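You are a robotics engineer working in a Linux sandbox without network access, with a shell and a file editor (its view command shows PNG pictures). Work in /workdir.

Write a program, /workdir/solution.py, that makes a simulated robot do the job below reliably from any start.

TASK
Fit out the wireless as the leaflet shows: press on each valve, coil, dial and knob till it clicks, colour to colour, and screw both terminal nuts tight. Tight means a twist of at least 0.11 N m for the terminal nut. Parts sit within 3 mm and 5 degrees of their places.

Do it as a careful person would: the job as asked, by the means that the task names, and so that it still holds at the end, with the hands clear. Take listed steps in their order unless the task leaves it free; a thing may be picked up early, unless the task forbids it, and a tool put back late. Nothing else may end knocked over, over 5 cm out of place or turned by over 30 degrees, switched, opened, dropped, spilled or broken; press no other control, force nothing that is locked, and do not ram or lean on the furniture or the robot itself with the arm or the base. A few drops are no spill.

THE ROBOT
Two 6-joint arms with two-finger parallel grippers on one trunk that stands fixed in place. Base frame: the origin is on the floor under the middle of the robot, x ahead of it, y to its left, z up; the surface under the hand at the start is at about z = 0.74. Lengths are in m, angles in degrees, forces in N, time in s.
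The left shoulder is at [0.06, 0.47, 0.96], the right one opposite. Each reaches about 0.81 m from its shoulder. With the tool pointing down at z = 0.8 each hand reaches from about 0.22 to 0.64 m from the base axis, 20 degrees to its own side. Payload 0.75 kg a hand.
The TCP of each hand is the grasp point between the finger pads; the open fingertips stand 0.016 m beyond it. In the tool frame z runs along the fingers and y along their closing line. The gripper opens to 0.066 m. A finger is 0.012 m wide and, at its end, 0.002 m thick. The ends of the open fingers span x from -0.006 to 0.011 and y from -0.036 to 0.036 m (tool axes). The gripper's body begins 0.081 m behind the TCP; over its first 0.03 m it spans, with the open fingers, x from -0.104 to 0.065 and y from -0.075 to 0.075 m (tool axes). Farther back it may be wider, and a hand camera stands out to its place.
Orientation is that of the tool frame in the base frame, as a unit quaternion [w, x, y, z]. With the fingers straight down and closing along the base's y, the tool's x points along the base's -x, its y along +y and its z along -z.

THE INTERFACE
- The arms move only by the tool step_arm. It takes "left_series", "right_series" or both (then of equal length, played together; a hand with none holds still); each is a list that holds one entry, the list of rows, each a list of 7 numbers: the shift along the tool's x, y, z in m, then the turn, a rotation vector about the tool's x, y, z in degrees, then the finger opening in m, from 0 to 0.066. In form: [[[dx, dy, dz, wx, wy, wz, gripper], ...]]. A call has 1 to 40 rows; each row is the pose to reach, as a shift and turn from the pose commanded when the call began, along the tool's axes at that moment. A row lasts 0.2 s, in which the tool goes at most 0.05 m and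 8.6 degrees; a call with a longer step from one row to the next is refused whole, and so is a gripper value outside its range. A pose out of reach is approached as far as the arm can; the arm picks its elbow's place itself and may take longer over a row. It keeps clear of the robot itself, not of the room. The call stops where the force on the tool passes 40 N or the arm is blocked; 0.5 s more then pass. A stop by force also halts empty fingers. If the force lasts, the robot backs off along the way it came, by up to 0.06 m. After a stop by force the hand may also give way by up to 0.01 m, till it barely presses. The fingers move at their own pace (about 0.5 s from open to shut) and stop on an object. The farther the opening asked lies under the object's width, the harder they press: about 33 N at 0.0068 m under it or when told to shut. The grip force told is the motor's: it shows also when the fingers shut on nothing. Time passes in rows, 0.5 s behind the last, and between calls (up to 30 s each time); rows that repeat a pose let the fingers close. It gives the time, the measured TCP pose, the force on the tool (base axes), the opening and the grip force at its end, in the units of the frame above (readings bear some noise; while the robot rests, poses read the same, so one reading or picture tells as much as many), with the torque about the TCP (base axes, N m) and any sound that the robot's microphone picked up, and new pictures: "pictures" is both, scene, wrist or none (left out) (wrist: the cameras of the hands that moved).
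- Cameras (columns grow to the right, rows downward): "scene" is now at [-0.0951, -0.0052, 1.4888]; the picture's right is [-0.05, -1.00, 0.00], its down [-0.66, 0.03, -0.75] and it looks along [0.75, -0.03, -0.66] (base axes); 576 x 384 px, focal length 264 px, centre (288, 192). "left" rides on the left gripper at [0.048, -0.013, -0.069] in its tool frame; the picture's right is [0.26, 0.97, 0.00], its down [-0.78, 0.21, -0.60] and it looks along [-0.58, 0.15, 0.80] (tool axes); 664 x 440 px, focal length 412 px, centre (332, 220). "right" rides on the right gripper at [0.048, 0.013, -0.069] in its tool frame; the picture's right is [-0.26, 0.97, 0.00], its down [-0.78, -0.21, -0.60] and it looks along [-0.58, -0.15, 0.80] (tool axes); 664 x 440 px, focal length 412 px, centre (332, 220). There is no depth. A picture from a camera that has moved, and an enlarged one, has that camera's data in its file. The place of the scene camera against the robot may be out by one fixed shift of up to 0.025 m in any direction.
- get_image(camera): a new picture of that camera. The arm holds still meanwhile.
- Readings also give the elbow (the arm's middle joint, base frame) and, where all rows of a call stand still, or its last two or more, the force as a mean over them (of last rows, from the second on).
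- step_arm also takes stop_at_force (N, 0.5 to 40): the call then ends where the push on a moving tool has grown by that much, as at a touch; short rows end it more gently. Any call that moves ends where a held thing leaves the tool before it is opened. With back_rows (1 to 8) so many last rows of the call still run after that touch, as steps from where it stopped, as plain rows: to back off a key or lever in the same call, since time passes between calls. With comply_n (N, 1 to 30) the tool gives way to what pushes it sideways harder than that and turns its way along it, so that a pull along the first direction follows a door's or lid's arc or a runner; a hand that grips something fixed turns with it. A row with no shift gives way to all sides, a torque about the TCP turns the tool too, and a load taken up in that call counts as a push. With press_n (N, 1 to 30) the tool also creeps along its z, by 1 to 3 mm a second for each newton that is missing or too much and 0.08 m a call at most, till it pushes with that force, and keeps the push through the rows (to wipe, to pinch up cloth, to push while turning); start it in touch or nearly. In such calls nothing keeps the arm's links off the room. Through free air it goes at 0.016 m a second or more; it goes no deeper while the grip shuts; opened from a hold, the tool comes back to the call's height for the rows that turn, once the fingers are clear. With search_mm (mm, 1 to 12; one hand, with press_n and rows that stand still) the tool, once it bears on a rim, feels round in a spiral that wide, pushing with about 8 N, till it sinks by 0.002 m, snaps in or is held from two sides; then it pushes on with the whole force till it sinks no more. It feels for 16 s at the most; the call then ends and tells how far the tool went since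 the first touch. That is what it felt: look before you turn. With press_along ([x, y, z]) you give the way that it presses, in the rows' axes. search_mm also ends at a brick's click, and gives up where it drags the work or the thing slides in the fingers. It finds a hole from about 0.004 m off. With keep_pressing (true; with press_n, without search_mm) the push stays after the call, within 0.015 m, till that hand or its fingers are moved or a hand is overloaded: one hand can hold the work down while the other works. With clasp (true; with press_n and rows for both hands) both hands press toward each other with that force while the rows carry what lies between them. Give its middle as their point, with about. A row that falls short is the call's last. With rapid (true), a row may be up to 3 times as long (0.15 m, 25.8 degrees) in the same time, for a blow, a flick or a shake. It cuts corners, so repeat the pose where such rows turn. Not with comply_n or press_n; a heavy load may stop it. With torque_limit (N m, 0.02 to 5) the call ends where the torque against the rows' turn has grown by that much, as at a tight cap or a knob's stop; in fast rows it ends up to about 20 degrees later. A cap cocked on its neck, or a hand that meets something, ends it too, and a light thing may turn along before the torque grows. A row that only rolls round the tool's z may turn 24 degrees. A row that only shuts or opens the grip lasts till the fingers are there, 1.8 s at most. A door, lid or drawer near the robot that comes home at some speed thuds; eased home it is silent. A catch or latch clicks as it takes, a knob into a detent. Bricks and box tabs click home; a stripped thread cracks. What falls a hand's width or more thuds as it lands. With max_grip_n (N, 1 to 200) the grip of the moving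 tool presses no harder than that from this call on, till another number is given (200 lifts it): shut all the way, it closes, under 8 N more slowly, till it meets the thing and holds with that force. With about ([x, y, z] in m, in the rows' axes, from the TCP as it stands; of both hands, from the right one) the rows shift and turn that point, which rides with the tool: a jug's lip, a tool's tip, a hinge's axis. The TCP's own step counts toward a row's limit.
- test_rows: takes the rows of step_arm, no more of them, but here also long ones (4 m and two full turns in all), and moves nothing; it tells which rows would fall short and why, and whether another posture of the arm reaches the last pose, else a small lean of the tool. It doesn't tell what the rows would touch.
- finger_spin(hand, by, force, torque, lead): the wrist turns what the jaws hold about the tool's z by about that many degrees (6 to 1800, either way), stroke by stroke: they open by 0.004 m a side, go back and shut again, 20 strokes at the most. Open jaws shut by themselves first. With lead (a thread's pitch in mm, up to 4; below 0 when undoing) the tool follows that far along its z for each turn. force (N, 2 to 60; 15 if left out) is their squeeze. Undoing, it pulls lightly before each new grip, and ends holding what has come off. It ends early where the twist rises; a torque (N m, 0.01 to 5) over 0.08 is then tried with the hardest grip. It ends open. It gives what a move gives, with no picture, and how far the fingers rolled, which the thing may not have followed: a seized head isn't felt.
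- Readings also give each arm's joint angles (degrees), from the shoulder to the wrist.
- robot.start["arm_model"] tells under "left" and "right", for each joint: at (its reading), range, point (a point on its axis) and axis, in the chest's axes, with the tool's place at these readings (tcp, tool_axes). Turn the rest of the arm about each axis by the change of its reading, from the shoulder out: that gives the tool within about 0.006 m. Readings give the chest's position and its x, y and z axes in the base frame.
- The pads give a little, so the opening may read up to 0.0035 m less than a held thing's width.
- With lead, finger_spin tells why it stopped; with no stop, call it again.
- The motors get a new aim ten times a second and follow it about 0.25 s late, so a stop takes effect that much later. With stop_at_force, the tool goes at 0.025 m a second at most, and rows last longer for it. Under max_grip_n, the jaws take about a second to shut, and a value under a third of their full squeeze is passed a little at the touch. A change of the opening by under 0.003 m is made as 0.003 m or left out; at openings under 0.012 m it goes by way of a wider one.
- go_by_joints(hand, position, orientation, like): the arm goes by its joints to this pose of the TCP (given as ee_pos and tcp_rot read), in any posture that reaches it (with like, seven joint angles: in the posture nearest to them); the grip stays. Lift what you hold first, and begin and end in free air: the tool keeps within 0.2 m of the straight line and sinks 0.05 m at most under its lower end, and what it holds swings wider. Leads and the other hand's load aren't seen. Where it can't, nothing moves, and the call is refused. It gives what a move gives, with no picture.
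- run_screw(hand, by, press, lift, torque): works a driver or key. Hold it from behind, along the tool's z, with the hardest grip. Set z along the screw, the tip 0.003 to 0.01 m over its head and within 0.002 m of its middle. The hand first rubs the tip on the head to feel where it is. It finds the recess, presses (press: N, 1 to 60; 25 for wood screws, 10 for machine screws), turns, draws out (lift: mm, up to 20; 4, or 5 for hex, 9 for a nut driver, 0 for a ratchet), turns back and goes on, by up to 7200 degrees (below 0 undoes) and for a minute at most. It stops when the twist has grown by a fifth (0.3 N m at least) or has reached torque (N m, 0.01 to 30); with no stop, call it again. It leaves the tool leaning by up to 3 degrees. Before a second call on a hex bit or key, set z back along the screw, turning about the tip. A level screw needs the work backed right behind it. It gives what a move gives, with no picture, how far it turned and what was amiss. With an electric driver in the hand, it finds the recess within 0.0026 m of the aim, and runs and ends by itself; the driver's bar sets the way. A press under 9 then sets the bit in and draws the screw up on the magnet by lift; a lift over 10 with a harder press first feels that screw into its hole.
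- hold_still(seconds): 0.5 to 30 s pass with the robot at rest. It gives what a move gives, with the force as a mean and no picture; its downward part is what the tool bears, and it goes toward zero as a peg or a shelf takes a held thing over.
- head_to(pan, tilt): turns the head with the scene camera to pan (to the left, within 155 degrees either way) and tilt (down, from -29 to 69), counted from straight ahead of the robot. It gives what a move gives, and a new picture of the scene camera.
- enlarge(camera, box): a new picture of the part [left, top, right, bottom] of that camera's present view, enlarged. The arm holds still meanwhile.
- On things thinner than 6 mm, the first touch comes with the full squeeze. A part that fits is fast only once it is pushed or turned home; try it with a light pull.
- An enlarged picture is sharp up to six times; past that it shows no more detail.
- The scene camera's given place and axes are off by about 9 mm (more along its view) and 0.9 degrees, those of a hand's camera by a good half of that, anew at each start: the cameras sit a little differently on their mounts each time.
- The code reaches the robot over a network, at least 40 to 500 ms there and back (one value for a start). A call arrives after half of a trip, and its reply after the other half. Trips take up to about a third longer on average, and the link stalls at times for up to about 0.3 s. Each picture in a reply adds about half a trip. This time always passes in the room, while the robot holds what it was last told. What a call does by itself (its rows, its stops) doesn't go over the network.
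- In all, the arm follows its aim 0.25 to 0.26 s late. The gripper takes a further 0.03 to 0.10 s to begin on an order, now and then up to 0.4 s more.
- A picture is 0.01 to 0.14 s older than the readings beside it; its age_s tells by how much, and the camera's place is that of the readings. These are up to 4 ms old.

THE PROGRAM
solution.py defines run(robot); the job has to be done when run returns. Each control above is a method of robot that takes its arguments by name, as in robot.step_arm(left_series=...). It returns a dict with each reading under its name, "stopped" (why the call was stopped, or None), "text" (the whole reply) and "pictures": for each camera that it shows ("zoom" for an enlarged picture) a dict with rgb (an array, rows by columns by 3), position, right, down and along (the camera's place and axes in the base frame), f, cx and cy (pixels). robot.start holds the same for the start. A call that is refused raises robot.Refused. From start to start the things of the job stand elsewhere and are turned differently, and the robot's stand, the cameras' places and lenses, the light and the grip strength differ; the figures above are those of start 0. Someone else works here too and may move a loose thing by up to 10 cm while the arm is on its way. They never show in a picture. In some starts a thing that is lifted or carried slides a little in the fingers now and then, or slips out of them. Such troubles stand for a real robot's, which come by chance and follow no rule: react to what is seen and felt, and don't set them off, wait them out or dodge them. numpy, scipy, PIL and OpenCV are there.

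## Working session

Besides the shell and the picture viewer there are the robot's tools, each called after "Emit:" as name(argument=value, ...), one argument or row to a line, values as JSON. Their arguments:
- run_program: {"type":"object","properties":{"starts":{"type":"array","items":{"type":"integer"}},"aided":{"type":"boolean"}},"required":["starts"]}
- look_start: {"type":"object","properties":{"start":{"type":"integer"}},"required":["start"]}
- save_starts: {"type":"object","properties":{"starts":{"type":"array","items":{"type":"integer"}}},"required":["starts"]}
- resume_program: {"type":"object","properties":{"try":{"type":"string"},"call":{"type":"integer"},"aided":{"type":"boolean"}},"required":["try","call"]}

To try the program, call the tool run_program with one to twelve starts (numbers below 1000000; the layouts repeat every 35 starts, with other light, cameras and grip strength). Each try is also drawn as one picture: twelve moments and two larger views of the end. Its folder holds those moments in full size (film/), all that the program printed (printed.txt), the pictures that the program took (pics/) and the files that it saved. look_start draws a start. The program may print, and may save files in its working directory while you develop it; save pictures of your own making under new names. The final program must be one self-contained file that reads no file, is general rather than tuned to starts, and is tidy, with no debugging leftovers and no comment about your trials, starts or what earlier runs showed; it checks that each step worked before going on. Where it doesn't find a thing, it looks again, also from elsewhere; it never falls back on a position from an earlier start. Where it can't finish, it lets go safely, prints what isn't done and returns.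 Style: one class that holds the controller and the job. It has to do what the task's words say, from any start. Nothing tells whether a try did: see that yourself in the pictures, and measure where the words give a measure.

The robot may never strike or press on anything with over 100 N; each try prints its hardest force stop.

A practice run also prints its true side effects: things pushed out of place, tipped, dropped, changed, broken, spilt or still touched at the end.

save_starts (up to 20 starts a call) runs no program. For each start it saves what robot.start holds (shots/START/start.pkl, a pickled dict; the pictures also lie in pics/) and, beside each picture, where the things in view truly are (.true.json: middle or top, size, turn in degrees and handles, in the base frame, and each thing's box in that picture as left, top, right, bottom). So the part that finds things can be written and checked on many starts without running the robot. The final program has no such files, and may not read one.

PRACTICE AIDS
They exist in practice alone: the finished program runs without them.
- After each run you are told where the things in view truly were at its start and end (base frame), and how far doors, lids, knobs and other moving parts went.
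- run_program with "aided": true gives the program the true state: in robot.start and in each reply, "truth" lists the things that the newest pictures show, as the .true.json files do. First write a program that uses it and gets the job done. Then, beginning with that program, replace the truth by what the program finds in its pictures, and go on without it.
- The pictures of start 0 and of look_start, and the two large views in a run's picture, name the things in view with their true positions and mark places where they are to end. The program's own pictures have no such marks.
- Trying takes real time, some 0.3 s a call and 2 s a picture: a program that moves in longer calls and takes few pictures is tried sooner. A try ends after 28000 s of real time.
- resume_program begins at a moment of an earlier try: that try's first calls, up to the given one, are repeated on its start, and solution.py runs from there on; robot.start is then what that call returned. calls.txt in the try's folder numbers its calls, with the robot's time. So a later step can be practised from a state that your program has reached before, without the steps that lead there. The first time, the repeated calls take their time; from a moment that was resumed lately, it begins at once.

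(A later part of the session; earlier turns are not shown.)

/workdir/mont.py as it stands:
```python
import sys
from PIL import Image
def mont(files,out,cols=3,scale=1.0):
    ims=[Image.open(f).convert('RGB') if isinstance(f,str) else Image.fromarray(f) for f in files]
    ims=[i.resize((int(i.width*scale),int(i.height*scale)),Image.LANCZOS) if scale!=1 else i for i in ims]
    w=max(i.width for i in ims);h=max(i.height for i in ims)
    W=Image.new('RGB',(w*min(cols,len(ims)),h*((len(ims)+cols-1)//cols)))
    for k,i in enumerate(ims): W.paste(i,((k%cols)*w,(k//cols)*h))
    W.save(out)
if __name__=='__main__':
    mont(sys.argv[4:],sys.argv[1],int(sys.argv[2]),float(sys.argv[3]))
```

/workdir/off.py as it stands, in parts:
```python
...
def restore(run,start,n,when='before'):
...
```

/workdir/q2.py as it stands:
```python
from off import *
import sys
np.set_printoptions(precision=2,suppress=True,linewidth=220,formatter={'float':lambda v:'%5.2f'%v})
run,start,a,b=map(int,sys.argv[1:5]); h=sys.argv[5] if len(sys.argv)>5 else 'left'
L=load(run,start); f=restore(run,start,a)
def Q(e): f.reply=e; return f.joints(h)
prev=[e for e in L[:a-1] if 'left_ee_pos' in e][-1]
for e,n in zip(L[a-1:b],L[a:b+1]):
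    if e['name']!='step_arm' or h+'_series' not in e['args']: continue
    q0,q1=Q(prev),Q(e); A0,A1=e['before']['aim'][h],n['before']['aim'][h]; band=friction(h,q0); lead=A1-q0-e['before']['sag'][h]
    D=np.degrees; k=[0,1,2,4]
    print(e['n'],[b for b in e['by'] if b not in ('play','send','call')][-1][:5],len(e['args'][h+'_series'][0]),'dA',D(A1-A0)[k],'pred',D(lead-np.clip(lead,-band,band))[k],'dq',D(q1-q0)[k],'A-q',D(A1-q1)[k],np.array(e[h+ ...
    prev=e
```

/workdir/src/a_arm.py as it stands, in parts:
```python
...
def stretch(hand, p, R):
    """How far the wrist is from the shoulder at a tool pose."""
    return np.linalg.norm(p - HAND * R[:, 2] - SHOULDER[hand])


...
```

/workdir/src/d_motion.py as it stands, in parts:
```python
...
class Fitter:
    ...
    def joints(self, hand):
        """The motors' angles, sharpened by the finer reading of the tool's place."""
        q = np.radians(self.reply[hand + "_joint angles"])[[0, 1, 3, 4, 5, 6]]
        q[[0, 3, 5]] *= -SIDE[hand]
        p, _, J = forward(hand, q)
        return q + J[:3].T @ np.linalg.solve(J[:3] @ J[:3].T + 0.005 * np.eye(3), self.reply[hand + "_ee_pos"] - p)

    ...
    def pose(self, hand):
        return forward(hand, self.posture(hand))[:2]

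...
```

```bash
cd /workdir && grep -v "^[0-9]*   [HW] " runs/024_start2/trace.txt | sed -n '28,330p' | cut -c1-150 | sed 's/set_in\.//; s/screw\./s./; s/  */ /g'
```

```text
44 LOOK [ 1.1 2.4 32.2] tilt 0.7 true [ 1.7 1.7 31. ] tilt 1
45 l move 2 F [ 1.7 -1.2 4.7] Tz 0.05 w 0.0246 off [ 0.8 1.1 22. ] tilt 0.3 
46 l lower.nudge 3 F [-10.6 15.3 1.5] Tz 0.03 w 0.0246 off [ 0.1 0.4 16.6] tilt 0.9 
48 LOOK [ 0.3 0.3 16.3] tilt 0.8 true [ 0.7 -0.3 15. ] tilt 2
49 l lower.nudge 5 F [-5.5 10. -1.9] Tz 0.01 w 0.0246 off [ 0.2 1.3 18. ] tilt 1.6 
50 l lower.nudge 2 F [-7.9 11.8 -0.7] Tz 0.02 w 0.0246 off [ 0.2 -0.4 20.3] tilt 1.3 
51 l lower.nudge 5 F [ 6.7 -8. 4.6] Tz -0.02 w 0.0246 off [ 0.5 -1.8 17.3] tilt 0.5 
52 l lower.nudge 5 F [ 5.4 -8.6 6.7] Tz -0.03 w 0.0246 off [ 1.8 -3.6 17.1] tilt 0.6 
54 LOOK [ 2. -3.4 17.5] tilt 1.7 true [ 2.7 -3.3 16. ] tilt 2
55 l move 4 F [ 13.6 -19.1 -5.6] Tz 0.01 w 0.0246 off [-0.2 -0.2 28.6] tilt 0.1 
56 l lower.nudge 7 F [ 8.5 -12.5 -1.6] Tz 0.01 w 0.0246 off [-0.4 -0.5 24.5] tilt 0.9 
58 LOOK [-0.7 0.2 23.5] tilt 0.3 true [-0.3 -0.3 22. ] tilt 1
59 l lower.nudge 5 F [-10.3 12. 2.9] Tz -0.05 w 0.0246 off [ 1.4 -0.4 20.6] tilt 0.6 
60 l lower.nudge 4 F [ 7.6 -9.9 -1.6] Tz 0.0 w 0.0246 off [-0.7 0.8 17.7] tilt 0.2 
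61 l lower.nudge 3 F [ 3.6 -4.9 -0.3] Tz 0.04 w 0.0246 off [-0.6 -0.1 17.9] tilt 0.4 
62 l lower.nudge 4 F [-7. 9.8 3.1] Tz -0.09 w 0.0246 off [-0.2 -1.2 18. ] tilt 0.8 
63 l lower.nudge 5 F [ 6. -10.1 6.3] Tz -0.06 w 0.0246 off [ 1.5 -4.3 16.4] tilt 2.2 
65 LOOK [ 1.7 -4. 17.6] tilt 1.1 true [ 2.7 -4.3 16. ] tilt 2
66 l move 3 F [ 10.9 -16. -6. ] Tz -0.01 w 0.0246 off [-1. 0.1 28.7] tilt 0.3 
67 l lower.nudge 10 F [ 3.1 -4.3 2.1] Tz -0.06 w 0.0246 off [-0.1 -0.1 23.9] tilt 1.5 
69 LOOK [ 0.1 0. 23.8] tilt 0.9 true [ 0.7 -0.3 22. ] tilt 3
70 l lower.nudge 3 F [-1.1 0.3 3.3] Tz -0.04 w 0.0246 off [ 0.5 -0.3 21.8] tilt 1.0 
71 l lower.nudge 4 F [-0.1 -0.4 5.5] Tz -0.04 w 0.0246 off [ 0.7 -0.7 17.5] tilt 1.2 
72 l lower.nudge 3 F [ 0.7 -0.8 7.9] Tz -0.1 w 0.0246 off [ 1.1 -1.1 17.2] tilt 1.6 
74 LOOK [ 0.9 -0.9 17.5] tilt 0.3 true [ 1.7 -1.3 16. ] tilt 4
75 l move 3 F [ 11.4 -16.3 -8.4] Tz 0.0 w 0.0244 off [ 0.3 0.6 29.2] tilt 0.1 
76 l lower.nudge 10 F [ 2.3 -3.1 3.4] Tz -0.07 w 0.0244 off [-0.1 -0.8 25.9] tilt 1.5 
78 LOOK [-0.2 -0.5 25.8] tilt 1.5 true [ 0.7 -0.3 24. ] tilt 3
79 l lower.nudge 4 F [-0.9 -1.8 3.3] Tz -0.09 w 0.0244 off [ 0.2 0.8 19.6] tilt 1.5 
80 l lower.nudge 3 F [ 0.1 -1.1 4. ] Tz -0.08 w 0.0244 off [ 0.1 0.9 15.4] tilt 1.5 
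81 l lower.nudge 3 F [-0.7 0.4 4.3] Tz -0.06 w 0.0246 off [-0.7 0.3 11.1] tilt 1.2 
83 LOOK [-0.4 0.4 11.1] tilt 1.1 true [ 0.7 -0.3 10. ] tilt 0
84 l let_go.ease 3 F [ 4.8 -7.1 -0.9] Tz -0.03 w 0.0246 off [-0.3 0.4 11.1] tilt 1.1 
85 l let_go.set_fingers 3 F [ 2.4 -1.7 -2. ] Tz 0.04 w 0.0345 off [-0.2 0.2 11.4] tilt 1.3 
86 r park.travel.move 10 F [-7.4 -1. -4.2] Tz 0.03 w 0.066 
87 l park.travel.move 20 F [ 1.1 0.1 -5.7] Tz 0.04 w 0.0345 
87 fitted terminal nut
88 r s.travel.move 13 F [-11.6 -13.1 -0.3] Tz 0.01 w 0.0421 
90 r s.move 5 F [-0.1 0.6 3.5] Tz 0.04 w 0.0421 
92 r s.nudge 4 F [-11.9 -12.3 2.3] Tz 0.0 w 0.0421 
94 r s.nudge 3 F [-12. -10.6 1.1] Tz 0.04 w 0.0421 
95 r s.set_fingers 3 F [-6.8 -7.4 0.4] Tz 0.02 w 0.038 
96 r s.roll 6 F [6.5 5.7 1.2] Tz -0.04 w 0.038 
97 r s.set_fingers 3 F [-11.4 -12. 0.2] Tz 0.02 w 0.0242 
98 r s.roll 12 F [-1.3 -2.5 1. ] Tz -0.01 w 0.0242 
99 r s.set_fingers 3 F [ 0.1 -0.2 0.3] Tz -0.01 w 0.0382 
100 r s.roll 12 F [-0.7 -1.8 1.1] Tz 0.0 w 0.0382 
101 r s.set_fingers 3 F [-0.1 -0.1 1.9] Tz -0.02 w 0.0242 
102 r s.roll 12 F [-0.4 -1.5 0. ] Tz -0.01 w 0.0242 
103 r s.set_fingers 3 F [-1. -0.4 0.8] Tz -0.01 w 0.0382 
104 r s.roll 12 F [-0.2 -0.7 -1.3] Tz 0.03 w 0.0382 
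105 r s.set_fingers 3 F [5. 3.7 0.4] Tz 0.0 w 0.0242 
106 r s.roll 12 F [-3.2 -4. 0.6] Tz -0.01 w 0.0242 
107 r s.set_fingers 3 F [-6.2 -8.3 -0.3] Tz 0.0 w 0.0382 
108 r s.roll 12 F [8.9 8.1 0.1] Tz 0.01 w 0.0382 
109 r s.set_fingers 3 F [5.1 5.1 0.3] Tz -0.04 w 0.0242 
110 r s.roll 12 F [-1.5 -2.3 -0.1] Tz 0.01 w 0.0242 
111 r s.set_fingers 3 F [-2.8 -2.8 -0.9] Tz 0.02 w 0.0382 
112 r s.roll 12 F [2.2 2.3 0.1] Tz -0.03 w 0.0382 
113 r s.set_fingers 3 F [0.2 0.5 0.1] Tz -0.02 w 0.0242 
114 r s.roll 12 F [-10. -9.9 -0.3] Tz 0.02 w 0.0242 
115 r s.set_fingers 3 F [-2. -2. -0.7] Tz 0.03 w 0.0382 
116 r s.roll 12 F [-0.8 -1.5 -1.4] Tz 0.05 w 0.0382 
117 r s.set_fingers 3 F [-2.3 -1.9 -0.2] Tz -0.03 w 0.0242 
118 r s.roll 12 F [ 0. -2. 0.3] Tz -0.02 w 0.0242 
119 r s.set_fingers 3 F [-2.5 -2.8 -0.7] Tz 0.05 w 0.0382 
120 r s.roll 12 F [-1.7 -1.6 -0.7] Tz -0.01 w 0.0382 
121 r s.set_fingers 3 F [-8.3 -7.4 0. ] Tz -0.06 w 0.0242 
122 r s.roll 12 F [-2.7 -3.7 0.2] Tz -0.03 w 0.0242 
123 r s.set_fingers 3 F [-8.6 -7.7 -2. ] Tz -0.04 w 0.0382 
124 r s.roll 12 F [ 6.5 6.6 -0.9] Tz -0.03 w 0.0382 
125 r s.set_fingers 3 F [-2.3 -1.9 0.1] Tz 0.05 w 0.0242 
126 r s.roll 12 F [6.4 7.6 0.4] Tz -0.23 w 0.0242 
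126 STOP ['screw', 'roll'] stopped in row 12 (right hand): the torque grew by the amount asked; the commanded pose is now the m
127 r s.roll 1 F [-4.1 -2.9 -0.5] Tz 0.22 w 0.0242 
128 r s.roll 1 F [-4.8 -5.9 -0.4] Tz 0.3 w 0.0242 
129 r s.ease 3 F [ 6.2 7.5 -1.9] Tz -0.11 w 0.0242 
130 r s.set_fingers 3 F [ 9.5 9.4 -1.8] Tz -0.04 w 0.0403 
131 r s.park.travel.move 19 F [9.3 1.9 2.1] Tz 0.0 w 0.0403 
131 tight True
131 PLAN 1 terminal nut left lean 48 cost 4 [466.1 365.5 739.5] [ 423. -149.7 800. ]
132 l take.inspect.travel.move 7 F [-7.4 2.5 3.2] Tz -0.07 w 0.0345 
134 l take.travel.move 9 F [-6.3 0.6 5.9] Tz 0.13 w 0.0414 
135 l take.move 4 F [-0.1 0.1 5.4] Tz -0.01 w 0.0414 
137 l take.nudge 5 F [1.6 0.5 5.4] Tz -0.09 w 0.0414 
139 l take.nudge 3 F [ 3.3 -0.4 4.4] Tz 0.02 w 0.0414 
140 l take.set_fingers 3 F [ 3.8 -0.2 3.6] Tz -0.12 w 0.0244 
141 l take.move 4 F [ 6.4 -0.8 -12.2] Tz -0.12 w 0.0244 
143 l travel.move 20 F [-10. 15.2 1.4] Tz 0.03 w 0.0244 
144 l travel.move 2 F [-12. 18. 1.5] Tz -0.05 w 0.0244 off [ 1.4 5.3 27.4] tilt 1.6 
145 r watch.travel.move 11 F [ 0.8 -0.2 5.2] Tz 0.18 w 0.066 
147 LOOK [ 4.1 2.7 24.8] tilt 2.8 true [ 2.9 4.5 25. ] tilt 5
148 l move 6 F [ 13.9 -22.7 -6.5] Tz 0.05 w 0.0244 off [ 3.1 1.2 21.9] tilt 0.4 
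149 l lower.nudge 3 F [ 15. -23.6 -5.9] Tz 0.03 w 0.0244 off [ 0.1 0.6 22.4] tilt 0.5 
151 LOOK [-2.6 4.7 24. ] tilt 3.4 true [-1.1 2.5 22. ] tilt 5
152 l lower.nudge 9 F [-9.2 19.2 3.2] Tz 0.01 w 0.0244 off [ 0.2 -1.2 21.6] tilt 2.6 
153 l lower.nudge 3 F [ 9.1 -15.5 -2. ] Tz -0.01 w 0.0244 off [-1. 0.6 16.5] tilt 2.7 
154 l lower.nudge 3 F [-9.4 14. 0. ] Tz -0.04 w 0.0244 off [-0.5 -0.3 19.5] tilt 2.8 
155 l lower.nudge 4 F [-3.4 8. 3.8] Tz 0.0 w 0.0244 off [ 1.6 -1.9 20. ] tilt 2.5 
156 l lower.nudge 5 F [ 5.5 -12.5 5.5] Tz -0.03 w 0.0244 off [ 2.3 -3.6 17.4] tilt 2.3 
158 LOOK [ 2.9 -3.5 17.5] tilt 2.3 true [ 3.9 -5.5 16. ] tilt 4
159 l move 5 F [ 14.6 -22.8 -6.4] Tz 0.01 w 0.0244 off [ 0.7 0.8 28.6] tilt 0.2 
160 l lower.nudge 8 F [ 6.1 -10.3 -0.5] Tz 0.0 w 0.0244 off [ 0.3 0. 25.1] tilt 1.0 
162 LOOK [ 0.2 0.2 25.1] tilt 1.0 true [ 1.9 -1.5 24. ] tilt 2
163 l lower.nudge 4 F [-8.9 13.2 2.7] Tz -0.05 w 0.0244 off [ 0.4 -0.1 21.5] tilt 1.1 
164 l lower.nudge 3 F [-8.1 12. 4.5] Tz -0.05 w 0.0244 off [ 0.8 -1. 17.7] tilt 1.3 
165 l lower.nudge 5 F [ 8.5 -12.7 7.2] Tz 0.05 w 0.0244 off [ 1.9 -3.6 17.8] tilt 2.9 
167 LOOK [ 2.3 -3.6 17.7] tilt 2.7 true [ 2.9 -4.5 17. ] tilt 2
168 l move 6 F [ 2.5 -2. -7.8] Tz 0.0 w 0.0244 off [ 0.1 -0.5 28.8] tilt 0.2 
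169 l lower.nudge 7 F [ 11.7 -19.5 -4.8] Tz -0.02 w 0.0244 off [-0.7 -0.6 24.8] tilt 1.0 
171 LOOK [-1.3 -0.8 24.8] tilt 0.9 true [-0.1 -2.5 24. ] tilt 1
172 l lower.nudge 7 F [ 4.5 -9.3 1. ] Tz -0.04 w 0.0244 off [ 1.4 -0. 21.8] tilt 1.9 
173 l lower.nudge 4 F [ 5.6 -8.5 0.3] Tz 0.02 w 0.0244 off [-1.4 0.2 17.7] tilt 1.9 
174 l lower.nudge 4 F [-10.9 16.6 3.1] Tz -0.03 w 0.0244 off [ 0.2 -0.5 19.3] tilt 1.9 
175 l lower.nudge 3 F [-7.7 10.7 5.7] Tz -0.06 w 0.0244 off [ 0.1 -0.5 17.4] tilt 1.9 
176 l lower.nudge 3 F [-4.7 4.9 5.3] Tz -0.02 w 0.0244 off [ 1.1 -1.9 17.6] tilt 2.6 
178 LOOK [ 1.8 -1.9 17.6] tilt 2.4 true [ 2.9 -3.5 17. ] tilt 1
179 l move 5 F [ 1.8 -2.8 -8.4] Tz 0.04 w 0.0244 off [ 0.7 1.2 27.7] tilt 0.2 
180 l lower.nudge 8 F [ 8.8 -14.5 -3.2] Tz -0.05 w 0.0244 off [ 0.9 -0.5 26.1] tilt 1.5 
182 LOOK [ 0.5 -0.5 26.2] tilt 1.5 true [ 1.9 -2.5 25. ] tilt 1
183 l lower.nudge 7 F [ 4.8 -7. 1.1] Tz -0.02 w 0.0244 off [-0.1 -0.1 22. ] tilt 2.3 
184 l lower.nudge 5 F [-4.4 5. 4.2] Tz -0.05 w 0.0244 off [ 0.5 0.2 17.6] tilt 2.4 
185 l lower.nudge 3 F [-0.7 1.3 7. ] Tz -0.08 w 0.0244 off [ 0.6 -0.7 17.3] tilt 2.8 
187 LOOK [ 1.1 -0.4 17.4] tilt 2.5 true [ 1.9 -1.5 17. ] tilt 1
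188 l move 6 F [ 4.7 -7. -8.1] Tz 0.03 w 0.0244 off [ 1. -0.2 31.2] tilt 0.5 
189 l lower.nudge 8 F [ 5.7 -6.5 -4.6] Tz 0.02 w 0.0244 off [-0.2 0.8 24.7] tilt 1.3 
191 LOOK [-0.7 -0.1 23.8] tilt 1.5 true [-0.1 -1.5 24. ] tilt 1
192 l lower.nudge 6 F [ 3.8 -6. 1.6] Tz -0.04 w 0.0244 off [-1.1 -1.8 23. ] tilt 2.4 
193 l lower.nudge 4 F [ 2.8 -3.8 0.9] Tz -0.08 w 0.0244 off [-1.2 -0. 19.4] tilt 2.4 
194 l lower.nudge 3 F [-0.4 -1.2 3.8] Tz -0.08 w 0.0244 off [-0.8 -0.4 17.5] tilt 2.7 
195 l lower.nudge 3 F [ 1.5 -3.2 4.6] Tz -0.03 w 0.0244 off [-0.6 -0.6 13.5] tilt 2.9 
197 LOOK [-0.5 0.5 14.3] tilt 2.4 true [ 0.9 -0.5 13. ] tilt 1
198 l move 7 F [ 1.3 -1.6 -8.5] Tz 0.06 w 0.0244 off [ 0.3 -0.7 31.3] tilt 0.6 
199 l lower.nudge 12 F [ 2.4 -5.7 1.9] Tz -0.05 w 0.0244 off [ 2.1 -2.3 28.9] tilt 2.7 
201 LOOK [ 1.7 -2.1 29.1] tilt 2.6 true [ 2.9 -4.5 28. ] tilt 1
202 l lower.nudge 5 F [-1.2 2.4 4.3] Tz -0.08 w 0.0244 off [ 1.2 -0.6 20.6] tilt 2.7 
203 l lower.nudge 3 F [-1.4 1.3 5. ] Tz -0.1 w 0.0244 off [ 1.4 -1.3 17.8] tilt 2.9 
204 l lower.nudge 3 F [-5.7 7.6 8.8] Tz -0.09 w 0.0244 off [ 2. -2.1 17.7] tilt 3.3 
206 LOOK [ 2.1 -2. 17.9] tilt 3.4 true [ 3.9 -3.5 17. ] tilt 1
207 l move 7 F [ 2.3 -3. -7.8] Tz 0.04 w 0.0244 off [-0.1 -0.4 29.5] tilt 0.4 
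208 l lower.nudge 5 F [ 13.8 -20.5 -5.6] Tz -0.08 w 0.0244 off [ 1. 1.4 27.8] tilt 0.7 
210 LOOK [ 1.1 0.6 27.2] tilt 0.9 true [ 1.9 -1.5 27. ] tilt 2
211 l lower.nudge 6 F [ 11.1 -15.6 -3.9] Tz -0.07 w 0.0244 off [-0.1 2.3 20.5] tilt 1.3 
212 l lower.nudge 9 F [ 1.8 -3.6 3. ] Tz -0.08 w 0.0244 off [ 0.3 1.1 18.3] tilt 2.8 
213 l lower.nudge 5 F [ 1.7 -2.5 3.2] Tz -0.12 w 0.0244 off [-0.6 0.9 11.5] tilt 3.1 
215 LOOK [-0.5 1.4 11.7] tilt 3.0 true [ 0.9 -0.5 10. ] tilt 0
216 l let_go.ease 3 F [-1.1 0.3 -3.2] Tz 0.05 w 0.0244 off [-0.8 1.4 10.8] tilt 3.0 
217 l let_go.set_fingers 3 F [ 0.6 -0.4 -3.2] Tz 0.06 w 0.0343 off [-0.1 1.8 11. ] tilt 3.0 
218 r park.travel.move 13 F [-6.4 -1.6 -5. ] Tz 0.01 w 0.066 
219 l park.travel.move 20 F [ 4.8 -1.5 -2.9] Tz 0.07 w 0.0343 
220 l park.travel.move 2 F [ 1.1 -0.5 -7. ] Tz 0.03 w 0.0343 
220 fitted terminal nut
221 r s.travel.move 11 F [-9.8 -9.4 0.6] Tz 0.05 w 0.0421 
223 r s.move 10 F [-10.1 -9.8 0.4] Tz 0.06 w 0.0421 
225 r s.nudge 5 F [-9.1 -7.6 2.6] Tz 0.03 w 0.0421 
227 r s.nudge 4 F [3. 4.4 1.4] Tz 0.02 w 0.0421 
228 r s.set_fingers 3 F [2.8 3.2 1.8] Tz 0.06 w 0.038 
229 r s.roll 6 F [-3.7 -2.4 0. ] Tz -0.01 w 0.038 
230 r s.set_fingers 3 F [-1.4 -1.1 3.9] Tz -0.06 w 0.0242 
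231 r s.roll 12 F [-4. -4.6 0.3] Tz -0.03 w 0.0242 
232 r s.set_fingers 3 F [-3. -1.2 0.2] Tz 0.0 w 0.0382 
233 r s.roll 12 F [-2.7 -2.7 1.6] Tz 0.03 w 0.0382 
234 r s.set_fingers 3 F [3.9 3.8 2.4] Tz -0.02 w 0.0242 
235 r s.roll 12 F [-8.4 -7.3 0.6] Tz 0.01 w 0.0242 
236 r s.set_fingers 3 F [-1.9 -1.2 0.3] Tz 0.05 w 0.0382 
237 r s.roll 12 F [1.6 2.3 0.1] Tz -0.01 w 0.0382 
238 r s.set_fingers 3 F [-2.7 -1.6 0.3] Tz -0.01 w 0.0242 
239 r s.roll 12 F [ 0.3 -0.2 0.3] Tz 0.0 w 0.0244 
240 r s.set_fingers 3 F [-5.5 -5.1 -1.4] Tz 0.07 w 0.0384 
241 r s.roll 12 F [1.9 1.5 0.3] Tz -0.01 w 0.0384 
242 r s.set_fingers 3 F [0.2 1.3 0.7] Tz -0.03 w 0.0242 
243 r s.roll 12 F [-5.2 -4.4 0.5] Tz 0.05 w 0.0244 
244 r s.set_fingers 3 F [-5.7 -5.8 -2.2] Tz 0.05 w 0.0384 
245 r s.roll 12 F [-2.2 -1.5 -0.7] Tz -0.02 w 0.0384 
246 r s.set_fingers 3 F [ 0.7 -0.2 1.2] Tz -0.02 w 0.0242 
247 r s.roll 12 F [-0.3 -0.4 0.1] Tz -0.04 w 0.0242 
248 r s.set_fingers 3 F [-6. -4.6 -2.5] Tz 0.02 w 0.0382 
249 r s.roll 12 F [-2.1 -1.8 -0.8] Tz -0.04 w 0.0382 
250 r s.set_fingers 3 F [-3.1 -3. 0.7] Tz 0.0 w 0.0242 
251 r s.roll 12 F [-5.2 -4. 1.1] Tz -0.04 w 0.0244 
252 r s.set_fingers 3 F [-6.4 -5.1 -1.8] Tz 0.05 w 0.0384 
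253 r s.roll 12 F [ 0.7 -0.1 -0.2] Tz -0.01 w 0.0384 
254 r s.set_fingers 3 F [0.7 0.6 1.1] Tz -0.05 w 0.0242 
255 r s.roll 12 F [-1. -0.5 -0.8] Tz -0.03 w 0.0244 
256 r s.set_fingers 3 F [-5.7 -5.1 -2.2] Tz 0.05 w 0.0384 
257 r s.roll 12 F [ 4.1 3.8 -0.6] Tz 0.02 w 0.0384 
258 r s.set_fingers 3 F [-2.5 -2.7 -0.3] Tz 0.01 w 0.0244 
259 r s.roll 12 F [ 1. 0.9 -0.3] Tz 0.17 w 0.0244 
260 r s.set_fingers 3 F [-2. -2.6 -1.5] Tz -0.05 w 0.0384 
261 r s.roll 12 F [ 0.3 -0.4 -1.9] Tz -0.02 w 0.0384 
262 r s.set_fingers 3 F [-2.6 -2.5 -0.5] Tz 0.03 w 0.0246 
263 r s.roll 12 F [ 6.8 5.7 -0.3] Tz -0.22 w 0.0232 
263 STOP ['screw', 'roll'] stopped in row 2 (right hand): the torque grew by the amount asked; the commanded pose is now the me
264 r s.roll 1 F [4.2 2.9 0.2] Tz -0.01 w 0.023 
265 r s.roll 1 F [ 1.9 0.4 -0.3] Tz -0.04 w 0.0225 
266 r s.roll 1 F [-2.7 -4.7 -0.5] Tz 0.17 w 0.0223 
267 r s.roll 1 F [ 1.4 -1. 0.2] Tz 0.16 w 0.0221 
268 r s.roll 1 F [5.7 2.1 0.2] Tz 0.05 w 0.0219 
269 r s.roll 1 F [6.3 2.2 0.1] Tz 0.19 w 0.0216 
270 r s.roll 1 F [7. 2. 0.] Tz 0.17 w 0.0214 
271 r s.roll 1 F [10. 4.6 0.6] Tz -0.12 w 0.015 
272 r s.roll 1 F [ 3.8 -2.4 -3.3] Tz 0.3 w 0.0145 
273 r s.ease 3 F [ 0.8 -4.5 -1.1] Tz -0.05 w 0.0138 
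274 r s.set_fingers 3 F [ 0. 0.4 -1.9] Tz -0.01 w 0.04 
275 r s.park.travel.move 20 F [ 9.8 4.8 -1.3] Tz 0.0 w 0.04 
276 r s.park.travel.move 9 F [7.6 2.4 0.1] Tz 0.04 w 0.04 
276 tight True
276 PLAN 2 knob left lean 39 cost 1 [501.1 235.5 737.8] [532.5 -0.7 796.5]
277 l take.inspect.travel.move 9 F [-9.4 4.9 1.7] Tz 0.03 w 0.0343 
279 l take.travel.move 6 F [-4.4 1.9 4. ] Tz 0.06 w 0.0414 
280 l take.move 6 F [1.7 0. 4. ] Tz -0.07 w 0.0414 
282 l take.nudge 5 F [2.8 1.6 4.1] Tz -0.15 w 0.0414 
284 l take.nudge 4 F [ 2.2 -1.6 3.5] Tz 0.06 w 0.0414 
285 l take.set_fingers 3 F [ 1.5 -0.1 4.1] Tz -0.11 w 0.0246 
286 l take.move 4 F [ 8.4 -3.8 -9.9] Tz -0.1 w 0.0246 
288 l travel.move 12 F [-12.4 12.2 1.5] Tz 0.0 w 0.0246 off [-3.9 -1.2 32.2] tilt 0.7 
289 r watch.travel.move 20 F [-17.7 -7.6 -2.2] Tz -0.07 w 0.066 
291 LOOK [-4.1 -0.4 32.9] tilt 0.8 true [-4.2 -0.5 32. ] tilt 1
292 l move 3 F [-10.8 10. 3. ] Tz -0.03 w 0.0246 off [ 1.6 2.7 20.9] tilt 0.6 
293 l lower.nudge 4 F [ 2.4 -1.5 4.3] Tz -0.01 w 0.0246 off [ 3.4 1.7 21.3] tilt 0.4 
295 LOOK [ 3.5 2.3 20.9] tilt 1.0 true [ 3.8 1.5 21. ] tilt 0
296 l lower.nudge 4 F [-10.3 10.4 2.6] Tz 0.01 w 0.0246 off [-0.5 0.6 12.8] tilt 1.7 
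297 l lower.nudge 4 F [-9.2 9.1 -0.2] Tz 0.01 w 0.0246 off [-0.7 0.1 14.3] tilt 2.0 
298 l lower.nudge 3 F [-10.3 9.8 0.6] Tz -0.03 w 0.0246 off [-0.1 -1.2 16.7] tilt 1.8 
299 l lower.nudge 3 F [ 6.2 -6.5 1.3] Tz -0.05 w 0.0246 off [-0.1 0.5 13.3] tilt 1.7 
300 l lower.nudge 4 F [ 2.9 -3.2 2.5] Tz -0.07 w 0.0246 off [ 0.3 -0.2 11.7] tilt 1.2 
301 l lower.nudge 4 F [ 1.5 -1.7 7.1] Tz -0.06 w 0.0246 off [ 0.3 -0.5 9.6] tilt 0.8 
303 LOOK [ 0.2 -0.3 10. ] tilt 1.1 true [-0.2 -0.5 10. ] tilt 1
304 l press.push 4 F [ 2.8 -5. 4.3] Tz -0.07 w 0.0246 off [-0.7 0.9 4.4] tilt 1.4 
305 l press.push 4 F [ 6.7 -5.7 8.5] Tz -0.05 w 0.0246 off [-1.1 1.3 1.9] tilt 1.6 
306 l press.push 4 F [ 8.1 -7.7 13.6] Tz -0.04 w 0.0246 off [-1.1 1.3 1.5] tilt 1.7 
307 l press.push 4 F [ 2.1 -2.4 15.5] Tz 0.0 w 0.0244 off [-1.7 2. 1. ] tilt 2.1 
308 l press.push 4 F [ 3.2 -4.4 18.9] Tz -0.01 w 0.0244 off [-2.1 2.4 0.7] tilt 2.4 
309 l press.push 4 F [ 11.6 -11.6 24.4] Tz -0.06 w 0.0244 off [-2. 2.4 0.4] tilt 2.4 
310 l press.push 4 F [ 12.7 -13.4 28.3] Tz 0.03 w 0.0244 off [-2.9 3.4 -1. ] tilt 2.8 
311 l press.push 4 F [-8. 8.4 0.2] Tz 0.04 w 0.023 off [-5.6 6.2 -4.9] tilt 3.9 
311 STOP ['press', 'push', 'send'] stopped in row 4 (left hand): the force on the tool passed its limit at 42 N (the readings are from 
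311 ERROR the knob did not click
```

View /workdir/runs/024_start2/film.png

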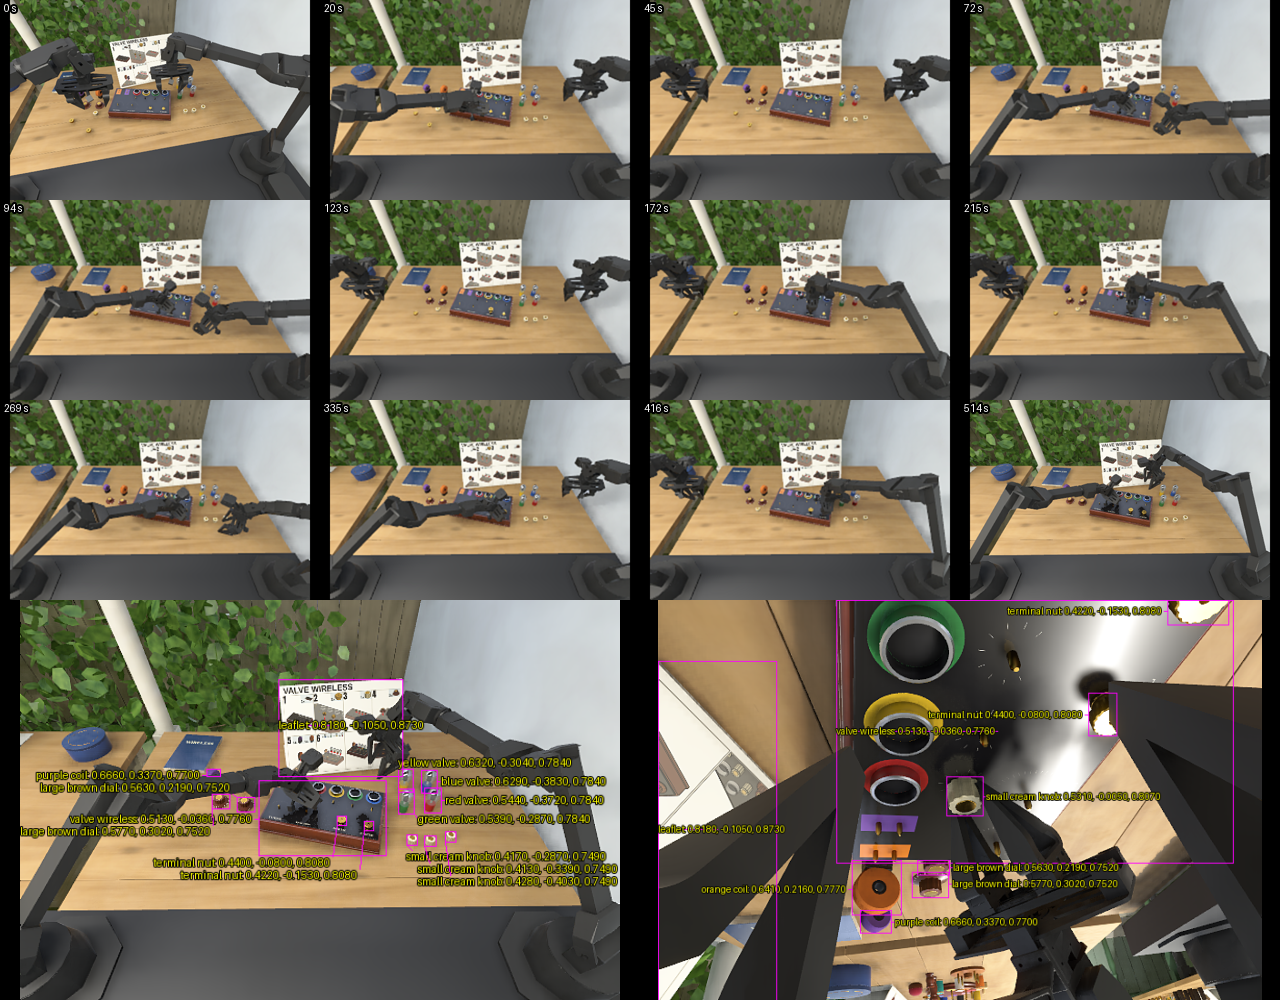

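```bash
cd /workdir && python3 q2.py 24 2 41 82 | cut -c1-190; python3 q2.py 24 2 288 302 | cut -c1-190; python3 - <<'E'
from off import *
for n in (46,149,293):
    f=restore(24,2,n); q=f.joints('left'); print(np.degrees(q), stretch('left',*f.pose('left')))
E
```

```text
41 move 15 dA [-22.47 30.15 -80.25 51.86] pred [-22.47 28.84 -79.44 51.86] dq [-22.28 29.06 -79.10 51.69] A-q [-0.10  0.26 -0.56 -0.13] [-11  15   1]
45 move 2 dA [-0.20  1.00  1.08 -1.72] pred [-0.20  0.49  0.12 -1.26] dq [-0.13  1.08  0.05 -1.46] A-q [-0.18  0.18  0.47 -0.39] [ 2 -1  5]
46 nudge 3 dA [-0.12  0.66 -1.33  0.67] pred [-0.12  0.07 -0.37  0.40] dq [-0.11  0.82 -0.74  0.47] A-q [-0.18  0.02 -0.12 -0.19] [-11  15   2]
49 nudge 5 dA [-0.04 -0.51 -1.02  1.52] pred [-0.04  0.00 -1.02  1.52] dq [-0.01  0.05 -0.76  1.42] A-q [-0.22 -0.54 -0.39 -0.09] [-6 10 -2]
50 nudge 2 dA [-0.09  0.16 -0.17 -0.00] pred [-0.09  0.00 -0.17  0.00] dq [-0.09 -0.02 -0.32  0.09] A-q [-0.21 -0.36 -0.24 -0.18] [-8 12 -1]
51 nudge 5 dA [ 0.01  0.01  2.13 -2.15] pred [ 0.00  0.00  1.17 -1.78] dq [-0.04  0.05  0.88 -1.82] A-q [-0.16 -0.39  1.02 -0.50] [ 7 -8  5]
52 nudge 5 dA [ 0.48  0.56  0.71 -1.25] pred [ 0.13  0.16  1.01 -1.21] dq [ 0.09 -0.02  0.51 -1.49] A-q [ 0.22  0.20  1.22 -0.27] [ 5 -9  7]
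55 move 4 dA [ 0.09 -4.50  2.16 -1.55] pred [ 0.12 -2.26  2.65 -1.27] dq [ 0.11 -2.27  2.52 -1.07] A-q [ 0.20 -2.03  0.86 -0.75] [ 14 -19  -6]
56 nudge 7 dA [-0.16  0.88  1.37 -2.25] pred [ 0.00  0.00  1.37 -2.25] dq [-0.01 -0.06  1.37 -2.23] A-q [ 0.05 -1.10  0.85 -0.77] [  8 -12  -2]
59 nudge 5 dA [ 0.22  1.53 -1.01 -0.50] pred [ 0.08  0.41 -0.05 -0.50] dq [ 0.15  0.50 -0.25 -0.54] A-q [ 0.12 -0.07  0.10 -0.74] [-10  12   3]
60 nudge 4 dA [-0.53 -1.12  1.22 -0.13] pred [-0.13  0.00  0.26 -0.13] dq [-0.15 -0.02  0.50 -0.13] A-q [-0.26 -1.17  0.82 -0.74] [  8 -10  -2]
61 nudge 3 dA [ 0.01  0.33 -0.00 -0.33] pred [ 0.00  0.00  0.00 -0.33] dq [-0.04  0.02  0.04 -0.34] A-q [-0.22 -0.86  0.77 -0.73] [ 4 -5  0]
62 nudge 4 dA [ 0.16  1.10 -0.78 -0.31] pred [ 0.00  0.31  0.00 -0.31] dq [-0.02  0.06  0.03 -0.47] A-q [-0.03  0.18 -0.04 -0.57] [-7 10  3]
63 nudge 5 dA [ 0.35  0.09  1.87 -1.93] pred [ 0.18  0.34  1.01 -1.78] dq [ 0.06  0.27  0.51 -2.21] A-q [ 0.26  0.00  1.33 -0.29] [  6 -10   6]
66 move 3 dA [ 0.04 -4.04  1.14  0.15] pred [ 0.16 -1.91  1.65  0.12] dq [ 0.14 -2.08  1.80  0.20] A-q [ 0.16 -1.96  0.67 -0.34] [ 11 -16  -6]
67 nudge 10 dA [ 0.12  1.77  1.68 -3.42] pred [ 0.12  0.00  1.52 -3.04] dq [ 0.12 -0.01  1.83 -3.38] A-q [ 0.16 -0.18  0.52 -0.38] [ 3 -4  2]
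70 nudge 3 dA [ 0.01  0.43  0.21 -0.64] pred [ 0.01  0.33  0.21 -0.64] dq [ 0.02  0.24  0.04 -0.43] A-q [ 0.15  0.02  0.69 -0.59] [-1  0  3]
71 nudge 4 dA [ 0.00  0.57  0.32 -0.89] pred [ 0.00  0.57  0.32 -0.89] dq [ 0.02  0.45  0.10 -0.71] A-q [ 0.13  0.13  0.91 -0.77] [0 0 6]
72 nudge 3 dA [ 0.03  0.40  0.07 -0.46] pred [ 0.00  0.52  0.29 -0.64] dq [ 0.02  0.02  0.24 -0.66] A-q [ 0.14  0.52  0.74 -0.57] [ 1 -1  8]
75 move 3 dA [ 0.03 -3.84  0.24  1.41] pred [ 0.02 -1.28  0.29  0.98] dq [ 0.11 -1.42  0.27  1.23] A-q [ 0.06 -1.90  0.71 -0.39] [ 11 -16  -8]
76 nudge 10 dA [-0.13  1.83  1.71 -3.53] pred [ 0.00  0.00  1.71 -3.33] dq [-0.01 -0.00  1.52 -3.04] A-q [-0.05 -0.06  0.90 -0.88] [ 2 -3  3]
79 nudge 4 dA [ 0.39  0.57  0.30 -0.82] pred [ 0.17  0.49  0.30 -0.82] dq [ 0.19  0.47  0.42 -0.89] A-q [ 0.14  0.04  0.78 -0.80] [-1 -2  3]
80 nudge 3 dA [ 0.00  0.52 -0.01 -0.50] pred [ 0.00  0.52  0.00 -0.50] dq [ 0.02  0.44  0.03 -0.39] A-q [ 0.13  0.12  0.74 -0.92] [ 0 -1  4]
81 nudge 3 dA [ 0.01  0.42  0.03 -0.44] pred [ 0.00  0.50  0.00 -0.56] dq [-0.09  0.45  0.02 -0.44] A-q [ 0.23  0.09  0.75 -0.92] [-1  0  4]
288 move 12 dA [-17.07 17.87 -51.97 35.24] pred [-16.72 16.37 -51.19 35.24] dq [-16.77 16.48 -51.25 35.65] A-q [ 0.11  0.01 -0.22 -0.09] [-12  12   2]
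292 move 3 dA [ 0.55  1.57 -0.72 -0.95] pred [ 0.20  1.28 -0.66 -0.90] dq [ 0.57  1.72 -1.05 -0.34] A-q [ 0.10 -0.14  0.11 -0.70] [-11  10   3]
293 nudge 4 dA [-0.34 -0.01  1.06 -1.07] pred [-0.31  0.00  0.49 -1.07] dq [-0.03 -0.02  0.36 -1.22] A-q [-0.22 -0.13  0.82 -0.55] [ 2 -2  4]
296 nudge 4 dA [-0.44  0.82 -0.82 -0.04] pred [-0.44  0.39  0.00 -0.04] dq [-0.42  0.71  0.02 -0.09] A-q [-0.24 -0.01 -0.02 -0.49] [-10  10   3]
297 nudge 4 dA [-0.03 -0.43 -0.78  1.21] pred [-0.03  0.00 -0.65  0.80] dq [-0.10  0.03 -0.52  0.78] A-q [-0.17 -0.48 -0.28 -0.06] [-9  9  0]
298 nudge 3 dA [ 0.39  0.11 -0.14  0.05] pred [ 0.06  0.00 -0.14  0.05] dq [-0.00 -0.03 -0.38  0.22] A-q [ 0.23 -0.34 -0.04 -0.23] [-10  10   1]
299 nudge 3 dA [ 0.12 -0.41  1.43 -1.00] pred [ 0.12  0.00  0.47 -0.54] dq [ 0.15  0.06  0.62 -0.70] A-q [ 0.19 -0.81  0.77 -0.54] [ 6 -6  1]
300 nudge 4 dA [-0.00  0.53  0.57 -1.10] pred [ 0.00  0.00  0.57 -1.10] dq [-0.01  0.05  0.52 -1.16] A-q [ 0.20 -0.32  0.82 -0.48] [ 3 -3  2]
301 nudge 4 dA [ 0.01  0.58  0.41 -0.99] pred [ 0.02  0.26  0.46 -0.93] dq [ 0.00  0.11  0.41 -0.88] A-q [ 0.21  0.15  0.83 -0.59] [ 2 -2  7]
[-54.3  50.4  60.   -3.   34.5   1.3] 0.5495782667134212
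[-59.2  56.8  50.2  -0.8  28.1   3.3] 0.5695717238038099
[-43.5  48.4  64.7  -5.5  28.    6.1] 0.5387494452293344
```

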